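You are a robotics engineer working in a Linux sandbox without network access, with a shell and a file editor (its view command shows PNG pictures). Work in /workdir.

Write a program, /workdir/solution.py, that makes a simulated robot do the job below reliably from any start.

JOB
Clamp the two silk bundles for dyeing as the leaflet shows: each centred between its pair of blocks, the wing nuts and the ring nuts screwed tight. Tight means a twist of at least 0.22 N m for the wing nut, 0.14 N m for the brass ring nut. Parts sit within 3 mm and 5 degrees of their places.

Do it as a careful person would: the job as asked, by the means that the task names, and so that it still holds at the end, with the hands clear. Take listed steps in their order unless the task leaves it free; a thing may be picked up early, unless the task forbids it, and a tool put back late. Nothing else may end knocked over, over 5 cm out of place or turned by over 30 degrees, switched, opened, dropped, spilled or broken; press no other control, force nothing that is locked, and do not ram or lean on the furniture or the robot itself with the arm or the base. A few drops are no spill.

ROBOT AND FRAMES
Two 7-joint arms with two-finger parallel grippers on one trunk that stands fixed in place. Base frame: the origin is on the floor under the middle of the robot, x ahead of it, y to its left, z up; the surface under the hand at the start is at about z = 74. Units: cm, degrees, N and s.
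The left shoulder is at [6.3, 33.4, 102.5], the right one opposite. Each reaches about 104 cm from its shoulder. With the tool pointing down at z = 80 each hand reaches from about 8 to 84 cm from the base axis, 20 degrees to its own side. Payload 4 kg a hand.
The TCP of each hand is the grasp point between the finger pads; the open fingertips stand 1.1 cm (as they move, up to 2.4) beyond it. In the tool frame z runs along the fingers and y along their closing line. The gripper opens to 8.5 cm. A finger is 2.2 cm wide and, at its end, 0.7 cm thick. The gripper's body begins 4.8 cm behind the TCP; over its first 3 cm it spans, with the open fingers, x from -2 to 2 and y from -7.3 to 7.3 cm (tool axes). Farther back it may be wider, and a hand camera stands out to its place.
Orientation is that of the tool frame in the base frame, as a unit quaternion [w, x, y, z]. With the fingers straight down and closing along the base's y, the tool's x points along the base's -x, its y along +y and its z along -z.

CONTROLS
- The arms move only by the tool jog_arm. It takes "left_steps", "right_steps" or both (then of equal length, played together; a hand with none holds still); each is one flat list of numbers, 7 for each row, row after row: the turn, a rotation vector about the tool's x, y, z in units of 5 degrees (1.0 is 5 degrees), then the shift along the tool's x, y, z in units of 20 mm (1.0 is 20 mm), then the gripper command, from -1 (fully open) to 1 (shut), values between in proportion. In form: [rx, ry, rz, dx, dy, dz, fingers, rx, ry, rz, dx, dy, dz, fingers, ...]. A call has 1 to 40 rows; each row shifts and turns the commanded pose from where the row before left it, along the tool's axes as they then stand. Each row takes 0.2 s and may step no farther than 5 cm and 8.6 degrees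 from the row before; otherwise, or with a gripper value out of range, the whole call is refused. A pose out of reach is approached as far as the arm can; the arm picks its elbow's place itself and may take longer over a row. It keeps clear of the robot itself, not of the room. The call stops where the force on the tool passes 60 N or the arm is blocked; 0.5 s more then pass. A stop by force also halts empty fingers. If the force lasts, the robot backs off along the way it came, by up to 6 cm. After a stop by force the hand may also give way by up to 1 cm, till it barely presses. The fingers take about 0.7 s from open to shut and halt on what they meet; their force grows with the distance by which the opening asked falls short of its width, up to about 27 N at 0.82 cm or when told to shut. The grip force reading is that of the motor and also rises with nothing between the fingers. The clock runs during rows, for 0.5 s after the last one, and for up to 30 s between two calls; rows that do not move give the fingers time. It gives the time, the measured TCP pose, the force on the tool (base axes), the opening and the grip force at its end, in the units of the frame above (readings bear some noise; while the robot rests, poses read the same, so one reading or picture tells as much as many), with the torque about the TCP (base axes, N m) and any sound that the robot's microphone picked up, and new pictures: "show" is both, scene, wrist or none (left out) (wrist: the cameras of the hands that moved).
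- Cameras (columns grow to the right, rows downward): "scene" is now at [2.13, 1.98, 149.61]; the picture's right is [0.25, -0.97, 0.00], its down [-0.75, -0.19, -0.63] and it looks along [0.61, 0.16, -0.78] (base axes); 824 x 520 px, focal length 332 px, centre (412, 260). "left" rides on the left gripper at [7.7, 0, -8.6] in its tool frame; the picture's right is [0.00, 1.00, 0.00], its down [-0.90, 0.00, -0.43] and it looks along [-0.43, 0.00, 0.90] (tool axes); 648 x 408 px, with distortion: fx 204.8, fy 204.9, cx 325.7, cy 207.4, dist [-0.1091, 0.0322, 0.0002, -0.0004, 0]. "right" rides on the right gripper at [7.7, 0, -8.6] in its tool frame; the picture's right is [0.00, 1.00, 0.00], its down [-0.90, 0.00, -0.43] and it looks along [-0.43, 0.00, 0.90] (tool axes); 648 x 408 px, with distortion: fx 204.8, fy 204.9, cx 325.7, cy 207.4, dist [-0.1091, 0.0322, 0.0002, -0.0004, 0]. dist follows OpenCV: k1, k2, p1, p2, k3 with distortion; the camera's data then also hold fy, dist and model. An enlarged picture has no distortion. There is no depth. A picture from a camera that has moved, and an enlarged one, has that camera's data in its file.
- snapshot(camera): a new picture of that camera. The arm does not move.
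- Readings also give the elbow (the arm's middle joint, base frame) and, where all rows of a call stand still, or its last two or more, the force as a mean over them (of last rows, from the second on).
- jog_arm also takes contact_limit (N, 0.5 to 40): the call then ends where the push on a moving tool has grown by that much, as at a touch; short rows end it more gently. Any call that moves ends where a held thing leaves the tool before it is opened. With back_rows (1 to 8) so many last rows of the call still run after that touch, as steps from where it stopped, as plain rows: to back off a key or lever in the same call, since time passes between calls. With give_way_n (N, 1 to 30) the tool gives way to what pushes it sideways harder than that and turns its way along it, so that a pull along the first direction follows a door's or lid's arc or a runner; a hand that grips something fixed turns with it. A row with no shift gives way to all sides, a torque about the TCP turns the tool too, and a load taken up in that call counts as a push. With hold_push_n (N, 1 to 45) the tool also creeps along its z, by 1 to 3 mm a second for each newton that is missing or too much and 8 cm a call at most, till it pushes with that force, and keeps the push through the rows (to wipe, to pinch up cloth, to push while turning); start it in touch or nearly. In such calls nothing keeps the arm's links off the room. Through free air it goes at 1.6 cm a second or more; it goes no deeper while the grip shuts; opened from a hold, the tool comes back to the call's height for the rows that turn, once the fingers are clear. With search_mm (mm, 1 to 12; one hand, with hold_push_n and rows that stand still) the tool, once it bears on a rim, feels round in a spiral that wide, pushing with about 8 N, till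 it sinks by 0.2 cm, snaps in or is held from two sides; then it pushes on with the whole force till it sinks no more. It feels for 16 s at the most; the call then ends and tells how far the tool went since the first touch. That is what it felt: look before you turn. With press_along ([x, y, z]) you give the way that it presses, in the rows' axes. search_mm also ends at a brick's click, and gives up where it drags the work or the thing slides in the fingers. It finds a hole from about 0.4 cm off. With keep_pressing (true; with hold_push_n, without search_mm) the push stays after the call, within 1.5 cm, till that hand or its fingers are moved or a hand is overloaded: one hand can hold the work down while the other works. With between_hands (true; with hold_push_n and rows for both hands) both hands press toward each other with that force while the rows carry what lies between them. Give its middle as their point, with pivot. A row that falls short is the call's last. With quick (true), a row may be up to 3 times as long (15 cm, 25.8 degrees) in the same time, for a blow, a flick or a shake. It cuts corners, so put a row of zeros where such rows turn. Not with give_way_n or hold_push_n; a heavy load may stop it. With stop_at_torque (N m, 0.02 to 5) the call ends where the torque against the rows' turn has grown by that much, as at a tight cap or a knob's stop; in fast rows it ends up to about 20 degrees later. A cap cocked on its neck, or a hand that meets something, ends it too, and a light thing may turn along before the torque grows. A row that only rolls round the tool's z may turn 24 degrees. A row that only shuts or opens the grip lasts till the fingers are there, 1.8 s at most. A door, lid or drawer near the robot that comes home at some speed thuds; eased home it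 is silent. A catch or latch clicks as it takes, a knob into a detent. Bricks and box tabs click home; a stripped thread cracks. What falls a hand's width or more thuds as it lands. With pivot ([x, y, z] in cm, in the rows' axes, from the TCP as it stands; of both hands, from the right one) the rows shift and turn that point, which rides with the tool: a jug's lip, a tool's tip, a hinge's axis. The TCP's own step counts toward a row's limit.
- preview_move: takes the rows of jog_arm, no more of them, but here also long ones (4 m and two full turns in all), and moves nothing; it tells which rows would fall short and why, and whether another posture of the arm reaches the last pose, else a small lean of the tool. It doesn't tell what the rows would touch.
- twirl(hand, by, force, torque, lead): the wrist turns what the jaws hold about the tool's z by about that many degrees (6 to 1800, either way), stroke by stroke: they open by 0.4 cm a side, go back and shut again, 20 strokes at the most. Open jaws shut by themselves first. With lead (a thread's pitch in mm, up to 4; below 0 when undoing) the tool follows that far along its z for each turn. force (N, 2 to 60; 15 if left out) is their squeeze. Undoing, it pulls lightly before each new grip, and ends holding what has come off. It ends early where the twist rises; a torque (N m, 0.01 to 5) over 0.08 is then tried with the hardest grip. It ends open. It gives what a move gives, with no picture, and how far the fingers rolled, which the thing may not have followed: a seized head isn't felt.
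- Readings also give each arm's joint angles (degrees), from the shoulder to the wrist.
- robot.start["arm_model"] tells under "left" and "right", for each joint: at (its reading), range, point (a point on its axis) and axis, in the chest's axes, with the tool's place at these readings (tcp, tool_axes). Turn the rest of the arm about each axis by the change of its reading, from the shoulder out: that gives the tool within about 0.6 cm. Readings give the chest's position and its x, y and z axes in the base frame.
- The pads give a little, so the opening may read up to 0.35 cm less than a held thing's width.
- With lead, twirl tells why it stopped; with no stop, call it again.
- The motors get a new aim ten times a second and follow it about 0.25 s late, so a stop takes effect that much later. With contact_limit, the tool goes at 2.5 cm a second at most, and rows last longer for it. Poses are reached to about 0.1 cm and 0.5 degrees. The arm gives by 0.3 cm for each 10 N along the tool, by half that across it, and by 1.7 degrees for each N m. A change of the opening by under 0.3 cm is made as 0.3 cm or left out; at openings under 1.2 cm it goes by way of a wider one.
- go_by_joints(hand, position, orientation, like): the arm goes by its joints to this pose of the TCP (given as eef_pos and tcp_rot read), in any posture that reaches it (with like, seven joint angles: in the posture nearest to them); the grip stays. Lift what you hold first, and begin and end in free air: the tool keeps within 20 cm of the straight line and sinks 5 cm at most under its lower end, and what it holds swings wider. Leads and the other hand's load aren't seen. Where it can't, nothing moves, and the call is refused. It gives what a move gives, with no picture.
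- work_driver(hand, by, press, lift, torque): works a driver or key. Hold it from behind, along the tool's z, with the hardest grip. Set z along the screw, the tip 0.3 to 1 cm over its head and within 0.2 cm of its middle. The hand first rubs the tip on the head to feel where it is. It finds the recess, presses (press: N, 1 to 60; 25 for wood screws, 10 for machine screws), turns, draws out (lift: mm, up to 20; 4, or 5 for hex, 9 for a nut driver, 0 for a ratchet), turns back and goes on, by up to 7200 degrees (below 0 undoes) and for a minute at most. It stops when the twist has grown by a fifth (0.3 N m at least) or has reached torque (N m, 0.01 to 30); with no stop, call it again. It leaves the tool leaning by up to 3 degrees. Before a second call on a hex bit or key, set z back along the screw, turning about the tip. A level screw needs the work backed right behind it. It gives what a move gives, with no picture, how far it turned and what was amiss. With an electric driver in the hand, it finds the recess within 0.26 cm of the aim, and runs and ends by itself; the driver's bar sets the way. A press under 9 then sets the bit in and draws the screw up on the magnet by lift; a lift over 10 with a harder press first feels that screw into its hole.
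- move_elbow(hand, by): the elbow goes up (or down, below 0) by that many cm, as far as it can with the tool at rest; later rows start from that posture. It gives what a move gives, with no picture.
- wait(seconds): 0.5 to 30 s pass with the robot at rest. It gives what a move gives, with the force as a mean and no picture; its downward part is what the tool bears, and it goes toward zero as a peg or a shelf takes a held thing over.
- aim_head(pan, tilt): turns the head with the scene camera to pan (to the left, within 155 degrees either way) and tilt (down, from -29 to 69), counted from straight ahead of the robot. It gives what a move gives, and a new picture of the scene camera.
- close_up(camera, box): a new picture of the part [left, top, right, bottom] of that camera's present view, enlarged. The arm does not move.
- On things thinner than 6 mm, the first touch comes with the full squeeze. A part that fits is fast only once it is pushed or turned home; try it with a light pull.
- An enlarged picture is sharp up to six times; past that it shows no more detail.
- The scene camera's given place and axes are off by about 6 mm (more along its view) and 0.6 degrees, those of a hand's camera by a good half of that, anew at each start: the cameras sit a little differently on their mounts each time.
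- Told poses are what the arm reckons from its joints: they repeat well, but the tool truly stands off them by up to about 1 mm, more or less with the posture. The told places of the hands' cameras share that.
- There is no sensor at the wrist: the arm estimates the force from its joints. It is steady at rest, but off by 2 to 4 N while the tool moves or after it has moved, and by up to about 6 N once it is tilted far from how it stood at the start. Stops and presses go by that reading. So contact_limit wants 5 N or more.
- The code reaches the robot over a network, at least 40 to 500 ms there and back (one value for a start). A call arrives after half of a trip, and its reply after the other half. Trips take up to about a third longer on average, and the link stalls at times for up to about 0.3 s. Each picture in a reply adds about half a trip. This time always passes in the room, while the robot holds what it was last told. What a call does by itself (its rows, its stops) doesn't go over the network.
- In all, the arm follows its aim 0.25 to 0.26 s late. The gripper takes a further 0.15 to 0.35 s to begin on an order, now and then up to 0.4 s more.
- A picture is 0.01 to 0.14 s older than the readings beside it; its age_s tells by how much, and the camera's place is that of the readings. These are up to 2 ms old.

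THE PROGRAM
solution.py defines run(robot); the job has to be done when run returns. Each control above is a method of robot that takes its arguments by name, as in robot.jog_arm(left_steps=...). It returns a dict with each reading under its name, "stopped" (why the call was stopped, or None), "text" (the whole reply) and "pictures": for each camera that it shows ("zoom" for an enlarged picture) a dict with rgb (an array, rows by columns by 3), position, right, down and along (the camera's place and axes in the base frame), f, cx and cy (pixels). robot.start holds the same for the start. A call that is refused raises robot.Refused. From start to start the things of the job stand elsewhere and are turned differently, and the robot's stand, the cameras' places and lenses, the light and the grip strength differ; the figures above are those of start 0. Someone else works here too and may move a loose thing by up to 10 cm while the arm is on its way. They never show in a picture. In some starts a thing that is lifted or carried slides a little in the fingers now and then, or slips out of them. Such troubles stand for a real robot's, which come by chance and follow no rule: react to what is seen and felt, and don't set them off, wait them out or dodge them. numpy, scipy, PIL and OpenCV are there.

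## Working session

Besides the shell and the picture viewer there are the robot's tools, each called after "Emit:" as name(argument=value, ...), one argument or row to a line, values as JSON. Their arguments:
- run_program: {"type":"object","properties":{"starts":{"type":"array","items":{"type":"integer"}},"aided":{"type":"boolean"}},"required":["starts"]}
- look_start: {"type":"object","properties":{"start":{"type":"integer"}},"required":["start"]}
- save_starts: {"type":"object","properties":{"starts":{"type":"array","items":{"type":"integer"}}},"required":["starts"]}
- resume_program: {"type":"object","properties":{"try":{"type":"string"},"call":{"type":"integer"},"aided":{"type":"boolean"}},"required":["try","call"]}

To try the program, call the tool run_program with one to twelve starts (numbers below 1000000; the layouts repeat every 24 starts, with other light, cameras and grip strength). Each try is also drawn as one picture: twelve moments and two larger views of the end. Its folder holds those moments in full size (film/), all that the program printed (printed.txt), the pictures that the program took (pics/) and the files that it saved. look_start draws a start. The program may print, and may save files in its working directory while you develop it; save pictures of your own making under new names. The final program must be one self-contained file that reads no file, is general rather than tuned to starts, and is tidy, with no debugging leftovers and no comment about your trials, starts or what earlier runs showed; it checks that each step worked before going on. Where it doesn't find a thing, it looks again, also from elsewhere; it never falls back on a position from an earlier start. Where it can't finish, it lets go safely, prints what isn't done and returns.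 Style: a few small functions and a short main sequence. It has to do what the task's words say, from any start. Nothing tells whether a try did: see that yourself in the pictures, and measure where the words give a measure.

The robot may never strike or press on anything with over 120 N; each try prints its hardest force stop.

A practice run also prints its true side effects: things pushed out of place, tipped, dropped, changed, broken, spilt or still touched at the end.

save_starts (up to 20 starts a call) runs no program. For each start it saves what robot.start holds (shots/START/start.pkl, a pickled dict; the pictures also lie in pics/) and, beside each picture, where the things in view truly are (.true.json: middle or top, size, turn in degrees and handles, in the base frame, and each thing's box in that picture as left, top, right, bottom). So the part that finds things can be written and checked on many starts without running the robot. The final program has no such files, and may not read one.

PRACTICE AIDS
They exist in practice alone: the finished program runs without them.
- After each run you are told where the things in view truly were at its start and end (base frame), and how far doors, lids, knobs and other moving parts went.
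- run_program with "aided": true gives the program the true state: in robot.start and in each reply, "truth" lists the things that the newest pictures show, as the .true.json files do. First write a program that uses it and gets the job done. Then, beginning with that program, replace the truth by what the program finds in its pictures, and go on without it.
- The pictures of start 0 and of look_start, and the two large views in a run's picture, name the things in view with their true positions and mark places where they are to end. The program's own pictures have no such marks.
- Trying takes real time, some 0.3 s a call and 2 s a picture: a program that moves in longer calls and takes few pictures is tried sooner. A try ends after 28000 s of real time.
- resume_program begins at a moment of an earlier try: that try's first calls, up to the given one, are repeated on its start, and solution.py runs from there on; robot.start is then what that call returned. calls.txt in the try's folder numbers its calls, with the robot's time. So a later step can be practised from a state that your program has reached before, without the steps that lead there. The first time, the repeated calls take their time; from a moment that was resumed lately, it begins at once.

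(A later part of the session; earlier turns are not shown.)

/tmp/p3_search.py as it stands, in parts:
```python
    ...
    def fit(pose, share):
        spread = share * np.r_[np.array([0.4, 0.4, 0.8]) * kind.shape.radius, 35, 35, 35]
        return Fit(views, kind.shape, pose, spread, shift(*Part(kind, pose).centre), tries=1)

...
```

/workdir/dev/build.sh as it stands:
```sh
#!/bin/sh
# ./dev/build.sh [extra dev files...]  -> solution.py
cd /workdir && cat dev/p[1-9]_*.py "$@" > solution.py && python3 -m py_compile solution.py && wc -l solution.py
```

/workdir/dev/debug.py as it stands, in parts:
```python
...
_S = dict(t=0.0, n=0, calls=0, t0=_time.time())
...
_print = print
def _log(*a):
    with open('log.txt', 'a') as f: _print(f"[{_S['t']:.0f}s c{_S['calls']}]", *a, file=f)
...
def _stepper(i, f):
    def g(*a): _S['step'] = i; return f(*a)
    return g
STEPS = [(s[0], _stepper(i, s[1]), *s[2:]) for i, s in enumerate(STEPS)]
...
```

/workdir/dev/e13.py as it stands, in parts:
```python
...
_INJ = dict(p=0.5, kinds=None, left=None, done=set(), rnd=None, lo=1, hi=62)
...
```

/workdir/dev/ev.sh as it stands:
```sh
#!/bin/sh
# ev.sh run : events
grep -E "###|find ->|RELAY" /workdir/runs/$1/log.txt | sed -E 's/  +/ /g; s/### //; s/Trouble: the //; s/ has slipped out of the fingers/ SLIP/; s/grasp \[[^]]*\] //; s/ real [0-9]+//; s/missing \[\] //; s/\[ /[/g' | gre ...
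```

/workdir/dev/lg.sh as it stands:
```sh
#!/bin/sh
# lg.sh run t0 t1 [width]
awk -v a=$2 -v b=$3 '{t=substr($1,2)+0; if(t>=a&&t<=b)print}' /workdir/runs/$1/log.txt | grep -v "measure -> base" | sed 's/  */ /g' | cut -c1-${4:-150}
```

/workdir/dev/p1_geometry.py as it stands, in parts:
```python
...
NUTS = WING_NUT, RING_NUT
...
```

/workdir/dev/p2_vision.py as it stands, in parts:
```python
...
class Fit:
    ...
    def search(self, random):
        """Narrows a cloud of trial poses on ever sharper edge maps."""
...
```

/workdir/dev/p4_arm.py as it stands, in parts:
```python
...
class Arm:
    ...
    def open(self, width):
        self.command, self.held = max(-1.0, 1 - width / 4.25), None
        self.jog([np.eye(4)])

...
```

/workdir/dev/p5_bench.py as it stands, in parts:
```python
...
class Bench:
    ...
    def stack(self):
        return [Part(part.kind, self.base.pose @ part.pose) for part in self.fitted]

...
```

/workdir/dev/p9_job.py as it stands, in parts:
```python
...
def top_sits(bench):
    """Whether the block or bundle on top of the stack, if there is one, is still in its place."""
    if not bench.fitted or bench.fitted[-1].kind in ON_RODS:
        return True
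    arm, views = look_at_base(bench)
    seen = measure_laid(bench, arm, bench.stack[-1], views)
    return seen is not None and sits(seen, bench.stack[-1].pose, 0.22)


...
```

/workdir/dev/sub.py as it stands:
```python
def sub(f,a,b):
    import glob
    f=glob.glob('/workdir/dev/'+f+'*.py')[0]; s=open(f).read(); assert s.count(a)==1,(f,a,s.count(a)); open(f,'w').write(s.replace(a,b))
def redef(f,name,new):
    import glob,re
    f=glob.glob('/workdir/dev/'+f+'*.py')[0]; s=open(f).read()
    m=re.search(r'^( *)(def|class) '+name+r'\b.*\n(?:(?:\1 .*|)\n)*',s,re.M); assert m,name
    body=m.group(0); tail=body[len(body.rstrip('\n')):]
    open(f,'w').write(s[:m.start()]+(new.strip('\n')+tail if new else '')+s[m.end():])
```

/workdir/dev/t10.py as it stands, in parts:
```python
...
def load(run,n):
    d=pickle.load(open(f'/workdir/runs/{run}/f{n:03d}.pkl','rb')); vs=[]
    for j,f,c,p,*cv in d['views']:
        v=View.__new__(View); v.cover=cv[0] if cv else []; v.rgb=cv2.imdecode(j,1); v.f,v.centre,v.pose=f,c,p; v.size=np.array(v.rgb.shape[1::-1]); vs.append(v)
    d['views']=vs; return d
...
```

```bash
cd /workdir && grep -E "in base|take " runs/041_start306/log.txt | sed 's/  */ /g' | awk '/take [a-z]/{print; next} /in base/{x=$7; y=$8; if ((x*x+y*y<1 || ((x*x-57)^2<30 && y*y<1)) && substr($1,2)+0<560) print}' | cut -c1-140; ls runs/041_start306 | grep -v "^f[0-9]" | tr '\n' ' '; dev/lg.sh 041_start306 880 935 170
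```

```text
[31s c17] take red block right at [ 77.55 -11.07 74.86] grasp [-0.02 -0.01 2.45] lean 10 roll -3>12 real 97
[97s c51] measure -> in base -0.04 0.04 2.17 r 0.0 -0.0 -60.0
[97s c51] take cream bundle left at [57.4 23.97 74.86] grasp [-2.5 0. 2.6] lean 0 roll -74>-63 real 157
[141s c82] measure -> in base -0.08 0.01 2.99 r -0.0 0.0 -0.3
[141s c82] take red block right at [ 68.1 -21.13 74.86] grasp [-0.02 -0.01 2.45] lean 10 roll 4>12 real 204
[195s c123] measure -> in base -0.02 -0.05 4.11 r 0.0 0.0 -60.0
[195s c123] take clamp bar left at [75.61 32.26 74.73] grasp [0. 0. 2.32] lean 0 roll 84>-65 real 254
[243s c154] measure -> in base 0.09 -0.05 5.66 r 0.0 -0.0 179.9
[243s c154] take yellow block right at [ 77.61 -21.1 74.86] grasp [-0.07 0. 2.59] lean 14 roll -11>61 real 303
[288s c184] measure -> in base 0.02 0.08 6.57 r -0.0 -0.0 0.3
[288s c184] take pink bundle left at [58.66 37.2 74.85] grasp [0. 0. 2.6] lean 0 roll 14>-65 real 340
[333s c219] measure -> in base 0.06 -0.04 7.80 r 0.0 0.0 179.3
[333s c219] take yellow block right at [ 68.08 -11.1 74.86] grasp [-0. -0.07 2.59] lean 14 roll 77>61 real 384
[379s c256] measure -> in base 0.00 -0.04 9.40 r 0.0 -0.0 -89.8
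[379s c256] take clamp bar left at [68. 29.04 74.76] grasp [-0. -0. 2.32] lean 0 roll -86>-65 real 425
[424s c290] measure -> in base 0.05 0.05 10.66 r -0.0 0.0 -0.1
[424s c290] take washer left at [77.48 10.49 75.66] grasp [-0.08 0. 2.17] lean 10 roll 19>17 real 464
[456s c314] measure -> in base -7.56 0.00 11.72 r -0.0 0.0 -105.0
[456s c314] take washer left at [77.52 2.47 75.66] grasp [-0.26 0. 2.24] lean 18 roll 27>4 real 493
[485s c337] measure -> in base 7.52 0.07 11.76 r 0.0 0.0 -105.0
[485s c337] take wing nut right at [ 55.57 -10.63 74.86] grasp [0. 0. 2.7] lean 0 roll 65>61 real 519
[532s c364] measure -> in base -7.55 -0.00 12.64 r -0.0 -0.0 -141.0
[550s c372] measure -> in base -7.54 -0.01 12.58 r -0.0 -0.0 39.6
[674s c426] take wing nut left at [ 61.07 -10.62 74.86] grasp [-0. -0. 2.7] lean 0 roll -51>-72 real 756
[1256s c783] take ring nut right at [ 55.61 -20.69 74.86] grasp [0. 0. 4.19] lean 0 roll 75>58 real 1797
[1592s c978] take ring nut right at [ 61.13 -20.66 74.86] grasp [0. 0. 4.19] lean 0 roll 79>-72 RELAY [54.33 -8.55] tilt 0>0 hand 0>0 w 0.7 
[1630s c996] take ring nut left at [54.33 -8.55 74.86] grasp [0. 0. 4.19] lean 0 roll -4>-81 real 2495
[1971s c1180] >> ["left hand out of reach, approached as far as the arm can: row 1 (row 1: the arm can't take that pose from this posture; s
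calls.txt film film.png log.txt pics printed.txt solution.py state_123.txt state_154.txt state_17.txt state_184.txt state_219.txt state_256.txt state_290.txt state_314.txt state_337.txt state_426.txt state_51.txt state_531.txt state_568.txt state_639.txt state_726.txt state_783.txt state_82.txt state_978.txt state_996.txt [886s c531] tighten STATE n=12
[895s c534] fit211 base s=0.51 at [64.55 6.81 74.94] y88.7 t0.3 d -0.06 0.17 -0.02 r -0.2 0.1 0.2
[900s c537] jog r [59.03, 0.43, 78.91] F [-2.1, -0.1, 17.1] Mz 0.17 w 0.0 j [73, 66, 50, 120, 12, -45, -57] 
[905s c541] fit212 base s=0.53 at [64.53 6.72 74.91] y88.9 t0.1 d -0.08 -0.04 -0.03 r -0.1 -0.1 0.2
[905s c541] fit213 wing s=0.38 at [64.66 14.25 87.04] y-128.1 t0.1 d -0.00 -0.01 -0.02 r 0.0 0.0 14.8
[905s c541] fit214 wing s=0.40 at [64.66 14.25 87.05] y-127.8 t0.1 d -0.00 -0.01 -0.02 r -0.0 0.0 0.0
[905s c541] fit215 wing s=0.29 at [64.66 14.25 87.04] y-119.4 t0.1 d -0.00 -0.01 -0.02 r 0.0 0.0 -6.5
[905s c541] fit216 wing s=0.24 at [64.66 14.25 87.04] y-108.4 t0.1 d -0.00 -0.00 -0.02 r 0.0 0.0 -10.6
[905s c541] fit217 wing s=0.16 at [64.65 14.25 87.05] y-89.8 t0.1 d -0.00 -0.00 -0.02 r -0.0 0.0 -7.0
[905s c541] measure -> in base 7.55 -0.00 12.13 r -0.0 -0.0 143.3
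[911s c544] regrip -> 11 height 0.069 screwed 1660 w 1.6 real 1086
[911s c544] twist_home 
[934s c563] twist_home -> False 0.17/1.60 0.21/1.60 0.08/1.60 -0.05/1.60 0.03/1.60 0.14/1.60 0.24/1.60 0.16/1.60 0.09/1.60 0.04/1.60 0.05/1.60 0.03/1.60 0.09/1.60 0.04/1.
```

```bash
cd /workdir && grep -A1 "tighten STATE" runs/041_start306/log.txt | grep fit | cut -c1-90; grep -A1 "tighten STATE" runs/041_start312/log.txt | grep fit | cut -c1-90; python3 - <<'E'
import re,cv2,pickle,numpy as np
def ims(run):
    L=open(f'runs/{run}/log.txt').read().split('\n'); out=[]
    for i,l in enumerate(L):
        if 'tighten STATE' in l:
            for m in L[i+1:i+12]:
                if 'jog' in m: break
                r=re.search(r'fit(\d+) base',m)
                if r: n=int(r.group(1))
            d=pickle.load(open(f'runs/{run}/f{n:03d}.pkl','rb')); out.append(cv2.resize(cv2.imdecode(d['views'][0][0],1)[...,::-1],(648,411)))
    return out
a=ims('041_start306'); b=ims('041_start312')
cv2.imwrite('/tmp/m.png',np.vstack([np.hstack([a[0],a[-1]]),np.hstack([b[0],b[-1]])]))
E
```

```text
[895s c534]   fit211 base s=0.51 at [64.55  6.81 74.94] y88.7 t0.3 d -0.06 0.17 -0.02 r -0
[957s c574]   fit218 base s=0.53 at [64.61  6.96 74.86] y89.0 t0.1 d 0.14 -0.21 -0.05 r 0.
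[1058s c645]   fit232 base s=0.52 at [64.58  6.68 74.88] y89.1 t0.1 d -0.19 -0.14 0.05 r 0
[1181s c732]   fit252 base s=0.52 at [65.    6.78 74.91] y87.0 t0.0 d -0.16 -0.36 0.01 r -
[959s c542]   fit207 base s=0.45 at [59.23 16.51 74.87] y89.8 t0.3 d -0.16 0.17 0.02 r -0.
[1058s c604]   fit220 base s=0.57 at [59.45 16.49 74.87] y90.1 t0.1 d -0.02 0.05 0.00 r -0
[1190s c687]   fit240 base s=0.50 at [59.47 16.5  74.84] y90.0 t0.1 d -0.02 -0.05 -0.03 r 
```

View /tmp/m.png

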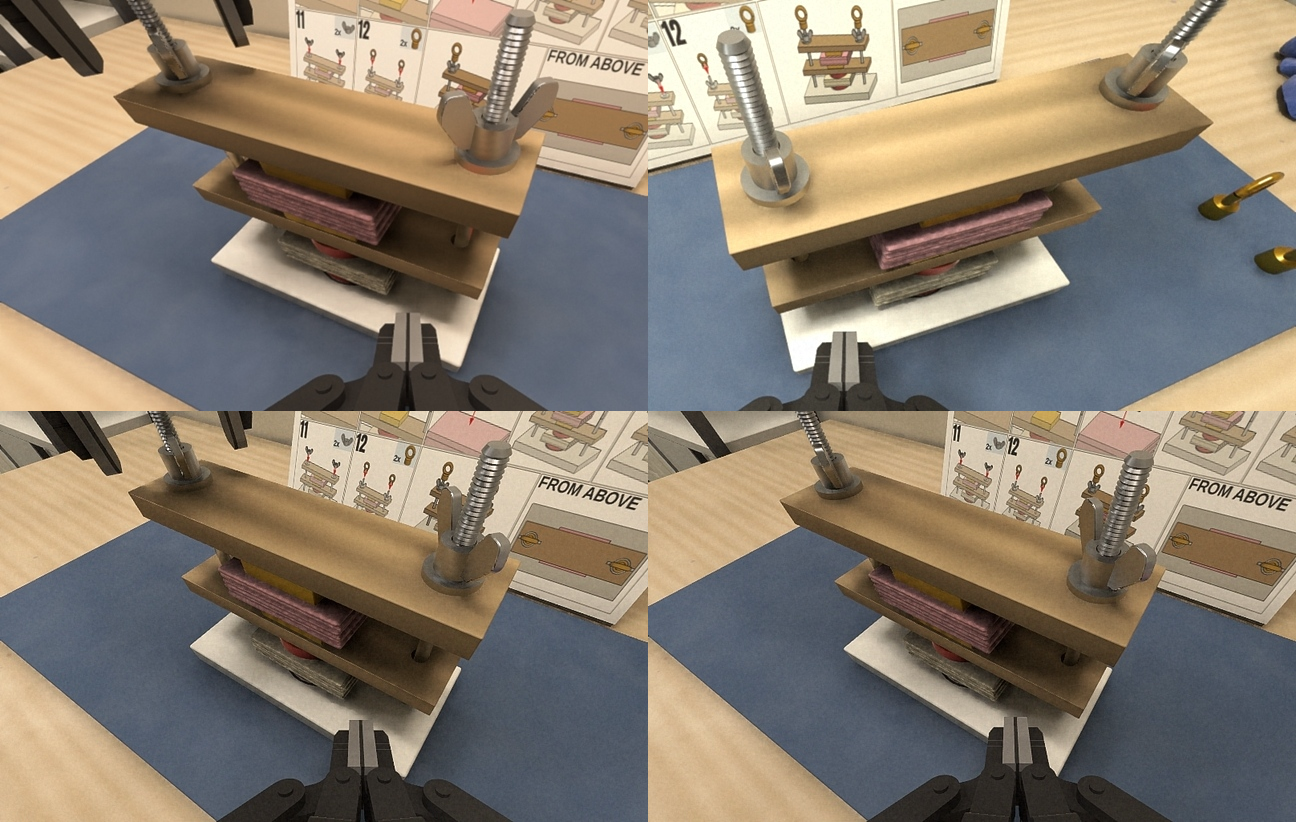

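```bash
cd /workdir && grep -il "crack" runs/*/log.txt runs/*/calls.txt runs/*/printed.txt; grep -h ">>" runs/041_*/log.txt | sed -E 's/^\[[0-9]+s c[0-9]+\] +>> //; s/[0-9.]+/N/g' | cut -c1-230 | sort | uniq -c | sort -rn | head -20; echo; grep ">>" runs/041_*/log.txt | grep -v -i "sound\|heard" | cut -c1-90; dev/ev.sh 041_start311 170; dev/ev.sh 041_start308 170; dev/lg.sh 041_start311 500 530 160
```

```text
      1 ['heard: thud']
      1 ["left hand out of reach, approached as far as the arm can: row N (row N: the arm can't take that pose from this posture; short by N cm and N degrees)"]

runs/041_start306/log.txt:[1971s c1180]    >> ["left hand out of reach, approached as far 
[390s c249] find -> yellow block [72.4 -26.96 75.28] tilt 0 []
[523s c338] fingers have not closed on the yellow block
[575s c376] find -> yellow block [60.33 -22.09 75.28] tilt 0 []
[2157s c1259] The clamp is built and tight.
[2157s c1259] END
[190s c100] red block is not where it was
[246s c138] find -> red block [72.94 -6.76 75.47] tilt 0 []
[1757s c950] take ring nut right at [55.98 -20.58 74.96] lean 0 roll 78>-78 RELAY [49.36 -5.48] tilt 0>0 hand 0>0 w 0.7
[2210s c1176] The clamp is built and tight.
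[2210s c1176] END
[510s c327] fit78 yellow s=0.77 at [ 62.97 -16.07 74.91] y-0.0 t0.0 d 0.13 -0.03 0.14 r -0.0 0.0 0.1
[510s c327] measure -> in base 17.60 3.47 0.09 r -0.0 -0.1 90.0
[523s c338] ### Trouble: the fingers have not closed on the yellow block
[523s c338] recover STATE n=6
```

```bash
cd /workdir && python3 - <<'E'
exec(open('/workdir/dev/sub.py').read())
sub('p9','bench.stack[-1].pose, 0.22)','bench.stack[-1].pose, 0.16)')
E
cat > dev/x4.py <<'E'
PATIENCE = 4
_INJ.update(p=0.55, kinds=NUTS, lo=4, hi=48)
def print(*a): _log('###', *a); (_print(f"[{_S['t']:.0f}s]", str(a[-1])[:50]) if 'Trouble' not in a[0] else 0)
_fin = tighten
def _quick(b, i):
    if i == 12: return _fin(b, i)
STEPS[-1] = (STEPS[-1][0], _quick, 13)
STEPS[-2] = (STEPS[-2][0], _stepper(8, assemble), 14)
E
dev/build.sh dev/debug.py dev/e13.py dev/x4.py
```

```text
1772 solution.py
```

Emit:
run_program(
  starts=[316,317,318,319,320,321,322,323],
  aided=true,
)

```text
start 316: the program ran to its end; ended at 3785 s after 1990 calls; force stops 0; side effects: none; picture: runs/042_start316/film.png
truly, at the start (base frame, cm): clamp base middle [64.5, 6.5, 82.7], turned -90.0 degrees; red round block middle [77.5, -11.0, 75.4], turned 90.0 degrees; red round block middle [69.7, -19.3, 75.4], turned -148.0 degrees; cream silk bundle middle [57.5, 24.0, 75.8], turned 93.0 degrees; clamp bar middle [77.5, 29.0, 75.5], turned 90.0 degrees; yellow square block middle [77.5, -21.0, 75.4], turned 90.0 degrees; yellow square block middle [68.0, -11.0, 75.4], turned 90.0 degrees; pink silk bundle middle [57.5, 35.2, 75.8], turned 88.0 degrees; clamp bar middle [68.0, 29.0, 75.5], turned 90.0 degrees; steel washer middle [77.5, 10.5, 75.8], turned 90.0 degrees; steel washer middle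 [77.5, 2.5, 75.8], turned 90.0 degrees; wing nut middle [62.1, -11.9, 75.8], turned 137.0 degrees; brass ring nut middle [61.9, -19.6, 77.0], turned -164.0 degrees; wing nut middle [55.5, -10.5, 75.8], turned 90.0 degrees; brass ring nut middle [55.5, -20.5, 77.0], turned 90.0 degrees; blue work board middle [67.0, 6.5, 74.8], turned -90.0 degrees
truly, at the end (base frame, cm): clamp base middle [65.2, 6.1, 82.7], turned -93.0 degrees; red round block middle [65.1, 6.0, 80.0], turned -76.0 degrees; cream silk bundle middle [65.1, 6.1, 78.6], turned -93.0 degrees; clamp bar middle [65.1, 6.2, 86.0], turned 87.0 degrees; yellow square block middle [65.1, 6.1, 82.1], turned 177.0 degrees; yellow square block middle [65.1, 6.2, 84.9], turned 177.0 degrees; pink silk bundle middle [65.2, 6.2, 83.5], turned -93.0 degrees; clamp bar middle [65.2, 6.1, 81.1], turned 87.0 degrees; steel washer middle [64.8, -1.4, 86.8], turned 42.0 degrees; steel washer middle [65.5, 13.6, 86.7], turned 72.0 degrees; wing nut middle [64.9, -1.4, 87.9], turned -118.0 degrees; brass ring nut middle [64.9, -1.4, 91.7], turned -92.0 degrees; wing nut middle [65.5, 13.6, 87.8], turned 69.0 degrees; brass ring nut middle [65.5, 13.6, 92.4], turned -128.0 degrees; blue tie-dyed t-shirt middle [67.2, -50.4, 77.2], its own corners (two of the hem, then the upper outer ends) [[75.1, -49.9, 74.1], [67.9, -50.9, 74.1], [62.2, -40.6, 74.1], [72.7, -58.1, 74.1]], the middle of its top edge [58.8, -48.2, 74.5], 20% lying open
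[3784s] The clamp is built and tight.
[3784s] END real 6068

start 317: the program ran to its end; ended at 2319 s after 1209 calls; force stops 0; side effects: none; picture: runs/042_start317/film.png
truly, at the start (base frame, cm): clamp base middle [64.5, -3.5, 82.7], turned -90.0 degrees; red round block middle [77.5, -21.0, 75.4], turned 90.0 degrees; red round block middle [69.5, -31.8, 75.4], turned 102.0 degrees; cream silk bundle middle [57.5, 14.0, 75.8], turned 93.0 degrees; clamp bar middle [84.4, 25.5, 75.4], turned -167.0 degrees; yellow square block middle [77.2, -29.4, 75.4], turned -134.0 degrees; yellow square block middle [68.0, -21.0, 75.4], turned 90.0 degrees; pink silk bundle middle [57.5, 25.2, 75.8], turned 88.0 degrees; clamp bar middle [68.0, 19.0, 75.5], turned 90.0 degrees; steel washer middle [77.5, 0.5, 75.8], turned 90.0 degrees; steel washer middle [77.5, -7.5, 75.8], turned 90.0 degrees; wing nut middle [61.0, -20.5, 75.8], turned 90.0 degrees; brass ring nut middle [61.0, -30.5, 77.0], turned 90.0 degrees; wing nut middle [55.5, -20.5, 75.8], turned 90.0 degrees; brass ring nut middle [55.5, -30.5, 77.0], turned 90.0 degrees; blue work board middle [67.0, -3.5, 74.8], turned -90.0 degrees
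truly, at the end (base frame, cm): clamp base middle [65.2, -3.6, 82.7], turned -92.0 degrees; red round block middle [65.3, -3.5, 80.0], turned 73.0 degrees; red round block middle [65.2, -3.6, 77.2], turned 129.0 degrees; cream silk bundle middle [65.3, -3.7, 78.6], turned 88.0 degrees; clamp bar middle [65.3, -3.5, 86.0], turned 88.0 degrees; yellow square block middle [65.3, -3.5, 82.2], turned -91.0 degrees; yellow square block middle [65.2, -3.5, 84.9], turned 179.0 degrees; pink silk bundle middle [65.3, -3.4, 83.5], turned 89.0 degrees; clamp bar middle [65.1, -3.5, 81.1], turned 88.0 degrees; steel washer middle [65.1, -11.0, 86.8], turned 87.0 degrees; steel washer middle [65.4, 4.0, 86.7], turned 88.0 degrees; wing nut middle [65.0, -11.0, 87.9], turned -39.0 degrees; brass ring nut middle [65.0, -11.1, 92.4], turned -59.0 degrees; wing nut middle [65.4, 3.9, 87.8], turned 67.0 degrees; brass ring nut middle [65.4, 3.9, 91.7], turned -91.0 degrees; blue tie-dyed t-shirt middle [67.2, -60.4, 77.2], its own corners (two of the hem, then the upper outer ends) [[75.1, -59.9, 74.1], [67.9, -60.8, 74.1], [62.3, -50.6, 74.1], [72.7, -68.1, 74.1]], the middle of its top edge [58.8, -58.2, 74.5], 20% lying open
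[2319s] The clamp is built and tight.
[2319s] END real 4357

start 318: the program ran to its end; ended at 2107 s after 1164 calls; force stops 0; side effects: none; picture: runs/042_start318/film.png
truly, at the start (base frame, cm): clamp base middle [64.5, 1.5, 82.7], turned -90.0 degrees; red round block middle [77.5, -16.0, 75.4], turned 90.0 degrees; red round block middle [68.0, -26.0, 75.4], turned 90.0 degrees; cream silk bundle middle [57.5, 19.0, 75.8], turned 93.0 degrees; clamp bar middle [77.5, 24.0, 75.5], turned 90.0 degrees; yellow square block middle [77.5, -26.0, 75.4], turned 90.0 degrees; yellow square block middle [70.0, -17.6, 75.4], turned -146.0 degrees; pink silk bundle middle [58.7, 31.8, 75.8], turned 67.0 degrees; clamp bar middle [68.0, 24.0, 75.5], turned 90.0 degrees; steel washer middle [77.5, 5.5, 75.8], turned 90.0 degrees; steel washer middle [77.5, -2.5, 75.8], turned 90.0 degrees; wing nut middle [61.0, -15.5, 75.8], turned 90.0 degrees; brass ring nut middle [61.0, -25.5, 77.0], turned 90.0 degrees; wing nut middle [55.5, -15.5, 75.8], turned 90.0 degrees; brass ring nut middle [55.0, -24.3, 77.0], turned -19.0 degrees; blue work board middle [67.0, 1.5, 74.8], turned -90.0 degrees
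truly, at the end (base frame, cm): clamp base middle [64.5, 0.7, 82.7], turned -85.0 degrees; red round block middle [64.5, 0.7, 80.0], turned 127.0 degrees; red round block middle [64.5, 0.6, 77.2], turned 96.0 degrees; cream silk bundle middle [64.5, 0.8, 78.6], turned 96.0 degrees; clamp bar middle [64.5, 0.7, 86.0], turned 95.0 degrees; yellow square block middle [64.5, 0.6, 82.2], turned -175.0 degrees; yellow square block middle [64.5, 0.7, 85.0], turned -85.0 degrees; pink silk bundle middle [64.5, 0.8, 83.6], turned -85.0 degrees; clamp bar middle [64.6, 0.7, 81.1], turned 95.0 degrees; steel washer middle [65.2, -6.8, 86.8], turned 66.0 degrees; steel washer middle [63.8, 8.1, 86.8], turned 95.0 degrees; wing nut middle [63.8, 8.1, 87.9], turned -119.0 degrees; brass ring nut middle [65.2, -6.8, 91.7], turned 95.0 degrees; wing nut middle [65.2, -6.8, 87.9], turned 72.0 degrees; brass ring nut middle [63.8, 8.1, 92.4], turned 46.0 degrees; blue tie-dyed t-shirt middle [67.2, -55.4, 77.2], its own corners (two of the hem, then the upper outer ends) [[75.1, -54.9, 74.1], [67.9, -55.9, 74.1], [62.2, -45.6, 74.1], [72.7, -63.1, 74.1]], the middle of its top edge [58.8, -53.2, 74.5], 20% lying open
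[2107s] The clamp is built and tight.
[2107s] END real 3769

start 319: the program ran to its end; ended at 2173 s after 1287 calls; force stops 0; side effects: none; picture: runs/042_start319/film.png
truly, at the start (base frame, cm): clamp base middle [65.9, 12.9, 82.7], turned 89.0 degrees; red round block middle [77.5, -1.0, 75.4], turned 90.0 degrees; red round block middle [68.4, -9.8, 75.4], turned 64.0 degrees; cream silk bundle middle [57.5, 34.0, 75.8], turned 93.0 degrees; clamp bar middle [77.5, 39.0, 75.5], turned 90.0 degrees; yellow square block middle [77.5, -11.0, 75.4], turned 90.0 degrees; yellow square block middle [68.0, -1.0, 75.4], turned 90.0 degrees; pink silk bundle middle [58.3, 45.9, 75.8], turned -4.0 degrees; clamp bar middle [67.4, 42.7, 75.5], turned -97.0 degrees; steel washer middle [77.5, 20.5, 75.8], turned 90.0 degrees; steel washer middle [77.5, 12.5, 75.8], turned 90.0 degrees; wing nut middle [61.0, -0.5, 75.8], turned 90.0 degrees; brass ring nut middle [61.0, -10.5, 77.0], turned 90.0 degrees; wing nut middle [56.4, 1.0, 75.8], turned -141.0 degrees; brass ring nut middle [55.5, -10.5, 77.0], turned 90.0 degrees; blue work board middle [67.0, 16.5, 74.8], turned -90.0 degrees
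truly, at the end (base frame, cm): clamp base middle [66.0, 12.6, 82.7], turned 89.0 degrees; red round block middle [66.0, 12.8, 80.0], turned 58.0 degrees; red round block middle [66.0, 12.6, 77.2], turned 48.0 degrees; cream silk bundle middle [66.0, 12.6, 78.6], turned 89.0 degrees; clamp bar middle [65.9, 12.6, 86.1], turned -91.0 degrees; yellow square block middle [66.0, 12.7, 85.0], turned 89.0 degrees; yellow square block middle [66.0, 12.5, 82.2], turned 89.0 degrees; pink silk bundle middle [65.9, 12.7, 83.6], turned -91.0 degrees; clamp bar middle [66.0, 12.7, 81.1], turned 89.0 degrees; steel washer middle [65.8, 5.1, 86.8], turned 89.0 degrees; steel washer middle [66.1, 20.2, 86.8], turned 73.0 degrees; wing nut middle [65.8, 5.1, 87.9], turned -97.0 degrees; brass ring nut middle [66.1, 20.1, 92.4], turned 58.0 degrees; wing nut middle [66.1, 20.1, 87.9], turned -112.0 degrees; brass ring nut middle [65.8, 5.2, 91.7], turned 89.0 degrees; blue tie-dyed t-shirt middle [67.2, -40.4, 77.2], its own corners (two of the hem, then the upper outer ends) [[75.1, -39.9, 74.1], [67.9, -40.9, 74.1], [62.2, -30.6, 74.1], [72.7, -48.1, 74.1]], the middle of its top edge [58.8, -38.2, 74.5], 20% lying open
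[2173s] The clamp is built and tight.
[2173s] END real 3910

start 320: the program ran to its end; ended at 2146 s after 1103 calls; force stops 0; side effects: none; picture: runs/042_start320/film.png
truly, at the start (base frame, cm): clamp base middle [64.5, 16.5, 82.7], turned -90.0 degrees; red round block middle [77.5, -1.0, 75.4], turned 90.0 degrees; red round block middle [69.2, -11.1, 75.4], turned 90.0 degrees; cream silk bundle middle [57.5, 34.0, 75.8], turned 93.0 degrees; clamp bar middle [76.6, 44.2, 75.5], turned 99.0 degrees; yellow square block middle [77.5, -11.0, 75.4], turned 90.0 degrees; yellow square block middle [68.0, -1.0, 75.4], turned 90.0 degrees; pink silk bundle middle [58.9, 46.0, 75.8], turned -1.0 degrees; clamp bar middle [68.0, 39.0, 75.5], turned 90.0 degrees; steel washer middle [77.5, 20.5, 75.8], turned 90.0 degrees; steel washer middle [77.5, 12.5, 75.8], turned 90.0 degrees; wing nut middle [61.0, -0.5, 75.8], turned 90.0 degrees; brass ring nut middle [61.0, -10.5, 77.0], turned 90.0 degrees; wing nut middle [55.5, -0.5, 75.8], turned 90.0 degrees; brass ring nut middle [55.5, -10.5, 77.0], turned 90.0 degrees; blue work board middle [67.0, 16.5, 74.8], turned -90.0 degrees
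truly, at the end (base frame, cm): clamp base middle [64.8, 16.3, 82.7], turned -89.0 degrees; red round block middle [64.8, 16.3, 80.0], turned 60.0 degrees; red round block middle [64.7, 16.3, 77.2], turned 75.0 degrees; cream silk bundle middle [64.8, 16.3, 78.6], turned 92.0 degrees; clamp bar middle [64.8, 16.2, 86.0], turned 91.0 degrees; yellow square block middle [64.7, 16.2, 85.0], turned 91.0 degrees; yellow square block middle [64.8, 16.2, 82.2], turned 91.0 degrees; pink silk bundle middle [64.8, 16.3, 83.6], turned -88.0 degrees; clamp bar middle [64.8, 16.4, 81.1], turned -89.0 degrees; steel washer middle [64.8, 8.8, 86.8], turned 90.0 degrees; steel washer middle [64.6, 23.9, 86.8], turned 45.0 degrees; wing nut middle [64.6, 23.8, 87.9], turned -135.0 degrees; brass ring nut middle [64.6, 23.8, 92.4], turned 61.0 degrees; wing nut middle [64.9, 8.8, 87.9], turned 62.0 degrees; brass ring nut middle [64.9, 8.8, 91.7], turned 91.0 degrees; blue tie-dyed t-shirt middle [67.2, -40.4, 77.2], its own corners (two of the hem, then the upper outer ends) [[75.1, -39.9, 74.1], [67.9, -40.8, 74.1], [62.3, -30.6, 74.1], [72.7, -48.1, 74.1]], the middle of its top edge [58.8, -38.2, 74.5], 20% lying open
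[2146s] The clamp is built and tight.
[2146s] END real 3864

start 321: the program ran to its end; ended at 2160 s after 1277 calls; force stops 0; side effects: none; picture: runs/042_start321/film.png
truly, at the start (base frame, cm): clamp base middle [59.5, 16.5, 82.7], turned -90.0 degrees; red round block middle [72.5, -1.0, 75.4], turned 90.0 degrees; red round block middle [64.1, -11.9, 75.4], turned 41.0 degrees; cream silk bundle middle [53.6, 32.2, 75.8], turned -20.0 degrees; clamp bar middle [73.9, 33.4, 75.5], turned -99.0 degrees; yellow square block middle [74.4, -10.9, 75.4], turned -85.0 degrees; yellow square block middle [63.0, -1.0, 75.4], turned 90.0 degrees; pink silk bundle middle [52.5, 45.2, 75.8], turned 88.0 degrees; clamp bar middle [63.0, 39.0, 75.5], turned 90.0 degrees; steel washer middle [72.5, 20.5, 75.8], turned 90.0 degrees; steel washer middle [72.5, 12.5, 75.8], turned 90.0 degrees; wing nut middle [56.0, -0.5, 75.8], turned 90.0 degrees; brass ring nut middle [56.0, -10.5, 77.0], turned 90.0 degrees; wing nut middle [50.5, -0.5, 75.8], turned 90.0 degrees; brass ring nut middle [50.5, -10.5, 77.0], turned 90.0 degrees; blue work board middle [62.0, 16.5, 74.8], turned -90.0 degrees
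truly, at the end (base frame, cm): clamp base middle [59.8, 16.2, 82.7], turned -89.0 degrees; red round block middle [59.8, 16.2, 77.2], turned 76.0 degrees; red round block middle [59.8, 16.2, 80.0], turned 41.0 degrees; cream silk bundle middle [59.7, 16.2, 78.6], turned -88.0 degrees; clamp bar middle [59.7, 16.3, 86.0], turned 91.0 degrees; yellow square block middle [59.7, 16.2, 85.0], turned 0.0 degrees; yellow square block middle [59.6, 16.1, 82.2], turned 91.0 degrees; pink silk bundle middle [59.7, 16.2, 83.6], turned -89.0 degrees; clamp bar middle [59.7, 16.1, 81.1], turned -89.0 degrees; steel washer middle [59.8, 8.7, 86.8], turned 43.0 degrees; steel washer middle [59.6, 23.6, 86.8], turned 76.0 degrees; wing nut middle [59.6, 23.7, 87.9], turned 56.0 degrees; brass ring nut middle [59.6, 23.7, 92.4], turned 60.0 degrees; wing nut middle [59.9, 8.7, 87.9], turned 57.0 degrees; brass ring nut middle [59.9, 8.7, 91.7], turned 91.0 degrees; blue tie-dyed t-shirt middle [62.2, -40.4, 77.2], its own corners (two of the hem, then the upper outer ends) [[70.1, -39.9, 74.1], [62.9, -40.9, 74.1], [57.2, -30.6, 74.1], [67.7, -48.1, 74.1]], the middle of its top edge [53.8, -38.2, 74.5], 20% lying open
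[2160s] The clamp is built and tight.
[2160s] END real 4016

start 322: the program ran to its end; ended at 2172 s after 1145 calls; force stops 0; side effects: none; picture: runs/042_start322/film.png
truly, at the start (base frame, cm): clamp base middle [64.5, 6.5, 82.7], turned -90.0 degrees; red round block middle [77.5, -11.0, 75.4], turned 90.0 degrees; red round block middle [68.0, -21.0, 75.4], turned 90.0 degrees; cream silk bundle middle [57.5, 24.0, 75.8], turned 93.0 degrees; clamp bar middle [77.5, 29.0, 75.5], turned 90.0 degrees; yellow square block middle [77.5, -21.0, 75.4], turned 90.0 degrees; yellow square block middle [68.0, -11.0, 75.4], turned 90.0 degrees; pink silk bundle middle [57.5, 35.2, 75.8], turned 88.0 degrees; clamp bar middle [68.0, 29.0, 75.5], turned 90.0 degrees; steel washer middle [77.5, 10.5, 75.8], turned 90.0 degrees; steel washer middle [77.5, 2.5, 75.8], turned 90.0 degrees; wing nut middle [61.0, -10.5, 75.8], turned 90.0 degrees; brass ring nut middle [61.0, -20.5, 77.0], turned 90.0 degrees; wing nut middle [55.3, -8.5, 75.8], turned -179.0 degrees; brass ring nut middle [55.5, -20.5, 77.0], turned 90.0 degrees; blue work board middle [67.0, 6.5, 74.8], turned -90.0 degrees
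truly, at the end (base frame, cm): clamp base middle [65.4, 6.2, 82.7], turned -90.0 degrees; red round block middle [65.4, 6.2, 77.2], turned 121.0 degrees; red round block middle [65.4, 6.3, 80.0], turned 122.0 degrees; cream silk bundle middle [65.4, 6.2, 78.6], turned 91.0 degrees; clamp bar middle [65.3, 6.2, 86.0], turned 91.0 degrees; yellow square block middle [65.4, 6.1, 82.2], turned -179.0 degrees; yellow square block middle [65.4, 6.1, 85.0], turned 90.0 degrees; pink silk bundle middle [65.5, 6.2, 83.6], turned -89.0 degrees; clamp bar middle [65.5, 6.3, 81.1], turned 90.0 degrees; steel washer middle [65.4, -1.3, 86.8], turned 60.0 degrees; steel washer middle [65.3, 13.7, 86.8], turned 90.0 degrees; wing nut middle [65.3, 13.7, 87.9], turned 71.0 degrees; brass ring nut middle [65.3, 13.7, 92.4], turned 52.0 degrees; wing nut middle [65.5, -1.3, 87.9], turned -125.0 degrees; brass ring nut middle [65.5, -1.3, 91.7], turned 91.0 degrees; blue tie-dyed t-shirt middle [67.2, -50.4, 77.2], its own corners (two of the hem, then the upper outer ends) [[75.1, -49.9, 74.1], [67.9, -50.8, 74.1], [62.3, -40.6, 74.1], [72.7, -58.1, 74.1]], the middle of its top edge [58.8, -48.2, 74.5], 20% lying open
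[2172s] The clamp is built and tight.
[2172s] END real 3829

start 323: the program ran to its end; ended at 1912 s after 939 calls; force stops 0; side effects: none; picture: runs/042_start323/film.png
truly, at the start (base frame, cm): clamp base middle [64.5, 6.5, 82.7], turned -90.0 degrees; red round block middle [77.5, -11.0, 75.4], turned 90.0 degrees; red round block middle [68.0, -20.1, 75.4], turned 81.0 degrees; cream silk bundle middle [57.5, 24.0, 75.8], turned 93.0 degrees; clamp bar middle [77.5, 29.0, 75.5], turned 90.0 degrees; yellow square block middle [77.5, -21.0, 75.4], turned 90.0 degrees; yellow square block middle [68.0, -11.0, 75.4], turned 90.0 degrees; pink silk bundle middle [56.6, 33.3, 75.8], turned 169.0 degrees; clamp bar middle [68.0, 29.0, 75.5], turned 90.0 degrees; steel washer middle [77.5, 10.5, 75.8], turned 90.0 degrees; steel washer middle [77.5, 2.5, 75.8], turned 90.0 degrees; wing nut middle [61.0, -10.5, 75.8], turned 90.0 degrees; brass ring nut middle [61.0, -20.5, 77.0], turned 90.0 degrees; wing nut middle [54.7, -11.6, 75.8], turned -97.0 degrees; brass ring nut middle [55.5, -20.5, 77.0], turned 90.0 degrees; blue work board middle [67.0, 6.5, 74.8], turned -90.0 degrees
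truly, at the end (base frame, cm): clamp base middle [65.3, 6.1, 82.7], turned -88.0 degrees; red round block middle [65.2, 6.2, 77.2], turned 122.0 degrees; red round block middle [65.2, 6.2, 80.0], turned 111.0 degrees; cream silk bundle middle [65.3, 6.3, 78.6], turned 91.0 degrees; clamp bar middle [65.2, 6.2, 86.0], turned 91.0 degrees; yellow square block middle [65.3, 6.2, 82.2], turned -179.0 degrees; yellow square block middle [65.3, 6.1, 85.0], turned 92.0 degrees; pink silk bundle middle [65.3, 6.2, 83.6], turned 91.0 degrees; clamp bar middle [65.4, 6.2, 81.1], turned 91.0 degrees; steel washer middle [65.4, -1.3, 86.8], turned 46.0 degrees; steel washer middle [65.0, 13.7, 86.8], turned 76.0 degrees; wing nut middle [65.1, 13.6, 87.9], turned 71.0 degrees; brass ring nut middle [65.1, 13.6, 92.4], turned -128.0 degrees; wing nut middle [65.5, -1.4, 87.9], turned -108.0 degrees; brass ring nut middle [65.5, -1.4, 91.7], turned 92.0 degrees; blue tie-dyed t-shirt middle [67.2, -50.4, 77.2], its own corners (two of the hem, then the upper outer ends) [[75.1, -49.9, 74.1], [67.9, -50.8, 74.1], [62.3, -40.6, 74.1], [72.7, -58.1, 74.1]], the middle of its top edge [58.8, -48.2, 74.5], 20% lying open
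[1912s] The clamp is built and tight.
[1912s] END real 3575
```

```bash
cd /workdir; for s in 316 317 318 319 320 321 322 323; do echo "== $s"; dev/ev.sh 042_start$s 175 | grep -v "END\|built and" | sed -E 's/ c[0-9]+\]/]/; s/ roll [-0-9>]+//; s/([0-9]\.[0-9])[0-9]+/\1/g'; done
```

```text
== 316
[83s] find -> wing nut [55.3 -10.3 75.7] tilt 0 missing ['wing nut'] [([62.1, -11.9, 75.8], 0), ([55.5, -10.5, 75.8], 0)]
[139s] find -> wing nut [61.9 -11.7 75.7] tilt 0 [([62.1, -11.9, 75.8], 0), ([55.5, -10.5, 75.8], 0)]
[670s] INJECT wing nut in base [-18.2 2.6 3.6]
[724s] find -> wing nut [61.9 -11.6 75.7] tilt 0 [([62.0, -11.8, 75.8], 0), ([55.5, -10.5, 75.8], 0)]
[964s] INJECT wing nut in base [6.3 0.9 18.1]
[1267s] find -> wing nut [63.1 14.3 76.7] tilt 40 [([64.5, -1.1, 88.0], 0), ([39.9, 23.7, 74.7], 124)]
[1267s] Trouble: neither hand can get at the wing nut
[1595s] find -> wing nut [62.7 13.9 77.9] tilt 35 [([64.5, -1.1, 88.0], 0), ([39.9, 23.7, 74.7], 124)]
[1595s] Trouble: neither hand can get at the wing nut
[1896s] find -> wing nut [63.0 14.3 76.5] tilt 35 [([64.5, -1.1, 88.0], 0), ([39.9, 23.7, 74.7], 124)]
[1896s] Trouble: neither hand can get at the wing nut
[2219s] find -> ring nut [62.1 -19.7 76.9] tilt 0 missing ['wing nut'] [([64.5, -1.1, 88.0], 0), ([39.9, 23.7, 74.7], 124)]
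[2219s] Trouble: no wing nut is to be seen
[2312s] find -> wing nut [39.7 23.8 74.8] tilt 123 [([64.5, -1.1, 88.0], 0), ([39.9, 23.7, 74.7], 124)]
[2312s] take wing nut right at [40.5 23.9 75.3] lean 60 RELAY [54.4 -8.2] tilt 123>20 hand 63>40 w 4.0
[2388s] find -> wing nut [54.4 -8.3 75.7] tilt 0 [([64.5, -1.1, 88.0], 0), ([54.5, -8.4, 75.8], 0)]
[3232s] take ring nut right at [55.7 -20.6 74.8] lean 0 RELAY [54.4 -8.5] tilt 0>0 hand 0>0 w 0.7
[3302s] find -> ring nut [58.9 -20.8 75.6] tilt 103 [([64.8, -1.4, 91.7], 0), ([59.1, -20.9, 75.6], 103)]
[3302s] take ring nut right at [56.9 -20.6 76.0] lean 78 RELAY [54.0 -0.0] tilt 103>20 hand 25>58 w 3.1
[3386s] find -> ring nut [54.0 0.1 76.9] tilt 0 [([64.8, -1.4, 91.7], 0), ([54.2, 0.1, 77.0], 0)]
[3433s] INJECT ring nut in base [6.8 1.4 20.8 ]
[3479s] find -> ring nut [58.2 15.2 75.6] tilt 103 [([64.8, -1.4, 91.7], 0), ([58.2, 15.2, 75.6], 103)]
[3479s] take ring nut left at [58.2 17.2 76.1] lean 100 RELAY [56.5 0.7] tilt 103>103 hand 32>32 w 4.2
[3569s] find -> ring nut [58.2 14.4 75.6] tilt 103 [([64.9, -1.4, 91.7], 0), ([58.2, 14.4, 75.6], 103)]
[3569s] take ring nut left at [58.4 16.4 76.1] lean 100 RELAY [56.5 0.7] tilt 103>103 hand 32>32 w 4.2
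[3660s] find -> ring nut [54.5 0.3 75.6] tilt 102 [([64.9, -1.4, 91.7], 0), ([54.4, 0.4, 75.6], 103)]
[3660s] take ring nut right at [56.5 0.5 76.0] lean 47 RELAY [54.4 -8.5] tilt 102>0 hand 55>47 w 3.1
== 317
[643s] INJECT wing nut in base [16.9 -9.0 4.4]
[699s] find -> wing nut [55.3 -20.2 75.7] tilt 0 [([61.0, -20.5, 75.8], 0), ([55.5, -20.4, 75.8], 0)]
[699s] take wing nut right at [55.3 -20.2 74.8 ] lean 0 RELAY [54.3 8.6] tilt 0>0 hand 0>0 w 1.6
[1037s] INJECT wing nut in base [9.3 -0.1 17.9]
[1092s] find -> wing nut [64.9 -32.2 75.5] tilt 123 [([65.0, -32.4, 75.6], 124), ([64.8, 4.2, 87.9], 0)]
[1092s] take wing nut right at [64.7 -31.5 76.0] lean 60 RELAY [54.1 5.8] tilt 123>20 hand 63>40 w 4.0
[1194s] find -> wing nut [54.3 5.5 75.7] tilt 0 [([54.4, 5.5, 75.8], 0), ([64.8, 4.2, 87.9], 0)]
[1732s] take ring nut right at [55.4 -30.4 74.7] lean 0 RELAY [54.3 8.6] tilt 0>0 hand 0>0 w 0.7
[2217s] INJECT ring nut in base [7.4 0.0 16. ]
== 318
[565s] INJECT wing nut in base [-17.0 9.0 2.6]
[620s] find -> wing nut [55.4 -15.5 75.7] tilt 0 [([61.0, -15.5, 75.8], 0), ([55.4, -15.5, 75.8], 0)]
[839s] take wing nut right at [61.0 -15.4 74.8] lean 14 RELAY [54.3 -7.4 ] tilt 0>0 hand 14>14 w 1.6
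[1368s] INJECT ring nut in base [-11.4 1.4 18.1]
[1425s] find -> ring nut [61.5 -15.6 75.5] tilt 102 [([61.1, -25.5, 77.0], 0), ([61.4, -15.6, 75.6], 103)]
[1425s] take ring nut right at [63.5 -15.3 76.0] lean 47 RELAY [54.3 1.6 ] tilt 102>0 hand 55>47 w 3.1
[1461s] right hand does not get to its place
[1518s] find -> ring nut [61.5 -15.6 75.5] tilt 102 [([61.1, -25.5, 77.0], 0), ([61.4, -15.6, 75.6], 103)]
[1518s] take ring nut right at [63.4 -15.3 76. ] lean 47 RELAY [54.3 1.6 ] tilt 102>0 hand 55>47 w 3.1
[1981s] INJECT ring nut in base [2.3 10.3 3.4]
[2034s] find -> ring nut [54.0 1.8 76.9 ] tilt 0 [([65.3, -6.8, 91.7], 0), ([54.1, 1.8, 77.0], 0)]
== 319
[563s] INJECT wing nut in base [-10.2 6.6 17.7 ]
[608s] find -> wing nut [59.0 2.9 75.7] tilt 0 [([61.0, -0.5, 75.8], 0), ([59.1, 2.7, 75.8], 0)]
[608s] take wing nut right at [60.9 -0.3 74.8] lean 0 RELAY [54.2 -1.1] tilt 0>0 hand 0>0 w 1.6
[866s] take wing nut right at [59.0 2.9 74.8] lean 55 RELAY [54.2 4.8] tilt 0>0 hand 55>55 w 1.6
[934s] INJECT wing nut in base [-7.9 11.3 7.0]
[982s] find -> wing nut [54.5 5.1 75.7] tilt 0 [([65.8, 5.4, 88.0], 0), ([54.6, 4.9, 75.8], 0)]
[1444s] INJECT ring nut in base [-23.5 9.8 3.5]
[1499s] find -> ring nut [55.3 -10.3 76.8] tilt 0 [([61.0, -10.4, 77.0], 0), ([55.5, -10.4, 77.0], 0)]
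[1888s] INJECT ring nut in base [-4.6 3.1 20.6]
[1933s] find -> ring nut [57.2 9.3 75.6] tilt 103 [([57.3, 9.1, 75.6], 102), ([65.8, 5.2, 91.7], 0)]
[1933s] take ring nut left at [55.4 10.2 76.0] lean 123 RELAY [52.1 -0.8] tilt 103>103 hand 20>20 w 3.1
[2015s] find -> ring nut [54.0 -1.1 75.6] tilt 103 [([54.2, -1.2, 75.6], 103), ([65.8, 5.2, 91.7], 0)]
[2015s] take ring nut right at [52.1 -0.8 76.0] lean 78 RELAY [53.7 -1.7 ] tilt 103>20 hand 25>58 w 3.1
[2096s] find -> ring nut [53.8 -1.6 76.8] tilt 0 [([53.9, -1.7, 77.0], 0), ([65.8, 5.2, 91.7], 0)]
== 320
[88s] find -> wing nut [61.0 -0.6 75.8] tilt 0 missing ['wing nut'] [([61.0, -0.5, 75.8], 0), ([55.5, -0.5, 75.8], 0)]
[147s] find -> wing nut [55.5 -0.6 75.8] tilt 0 [([61.0, -0.5, 75.8], 0), ([55.5, -0.5, 75.8], 0)]
[935s] INJECT wing nut in base [-17.0 3.6 9.7]
[995s] find -> wing nut [59.5 -0.8 75.7] tilt 91 [([59.4, -0.7, 75.7], 90), ([64.5, 9.0, 88.0], 0)]
[995s] take wing nut right at [60.4 -0.8 75.7] lean 28 RELAY [56.8 -1.4] tilt 91>0 hand 63>28 w 4.0
[1110s] find -> wing nut [61.0 -2.1 75.7] tilt 90 [([60.9, -2.0, 75.7], 90), ([64.5, 9.0, 88.0], 0)]
[1110s] take wing nut left at [61.9 -1.8 75.7] lean 70 RELAY [54.1 4.3 ] tilt 90>20 hand 20>50 w 4.0
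[1214s] find -> wing nut [53.5 3.3 75.8] tilt 0 [([53.6, 3.3, 75.8], 0), ([64.5, 9.0, 88.0], 0)]
== 321
[102s] take cream bundle left at [53.6 32.3 74.8] lean 5 RELAY [54.2 34.5] tilt 0>0 hand 5>5 w 5.4
[246s] left hand does not get to its place
[288s] find -> clamp bar [60.6 37.1 75.4] tilt 0 [([73.9, 33.4, 75.5], 0), ([60.6, 37.1, 75.5], 0)]
[632s] INJECT wing nut in base [-16.9 9.0 9.6]
[682s] find -> wing nut [50.3 -0.5 75.7] tilt 0 [([56.0, -0.5, 75.8], 0), ([50.4, -0.5, 75.8], 0)]
[1754s] find -> ring nut [55.9 -10.5 76.9] tilt 0 [([56.0, -10.5, 77.0], 0), ([59.9, 8.7, 91.7], 0)]
[1798s] INJECT ring nut in base [-8.8 2.0 20.8]
[1843s] find -> ring nut [50.2 12.2 75.6] tilt 103 [([50.2, 12.2, 75.6], 102), ([59.9, 8.7, 91.7], 0)]
[1843s] take ring nut left at [49.1 13.9 76.1 ] lean 93 RELAY [51.0 -1.3] tilt 103>20 hand 12>73 w 3.1
[1879s] fingers have not closed on the ring nut
[1924s] find -> ring nut [50.5 13.3 75.6] tilt 103 [([50.6, 13.2, 75.6], 102), ([59.9, 8.7, 91.7], 0)]
[1924s] take ring nut left at [49.1 14.7 76.0] lean 103 RELAY [47.1 -1.2 ] tilt 103>103 hand 0>0 w 4.2
[2008s] find -> ring nut [49.2 -1.4 75.6] tilt 103 [([49.2, -1.5, 75.6], 102), ([59.9, 8.7, 91.7], 0)]
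[2008s] take ring nut left at [47.2 -1.2 76.0] lean 78 RELAY [51.0 -1.3] tilt 103>20 hand 25>58 w 3.1
[2089s] find -> ring nut [51.1 -1.5 76.9] tilt 0 [([51.2, -1.4, 77.0], 0), ([59.9, 8.7, 91.7], 0)]
== 322
[1645s] take ring nut right at [61.1 -20.5 74.9] lean 0 RELAY [54.3 -5.4 ] tilt 0>0 hand 0>0 w 0.7
[1716s] INJECT ring nut in base [9.1 -0. 19.2 ]
[2046s] find -> ring nut [58.3 49.5 74.8] tilt 103 [([58.4, 49.4, 74.7], 103), ([65.5, -1.3, 91.7], 0)]
[2046s] take ring nut left at [58.4 51.5 75.2] lean 61 RELAY [54.3 -2.4 ] tilt 103>0 hand 42>61 w 3.1
== 323
[96s] find -> wing nut [54.5 -11.6 75.7] tilt 0 [([61.0, -10.5, 75.8], 0), ([54.7, -11.6, 75.8], 0)]
[1813s] take ring nut right at [61.0 -20.4 74.8] lean 0 RELAY [54.3 -8.3] tilt 0>0 hand 0>0 w 0.7
```

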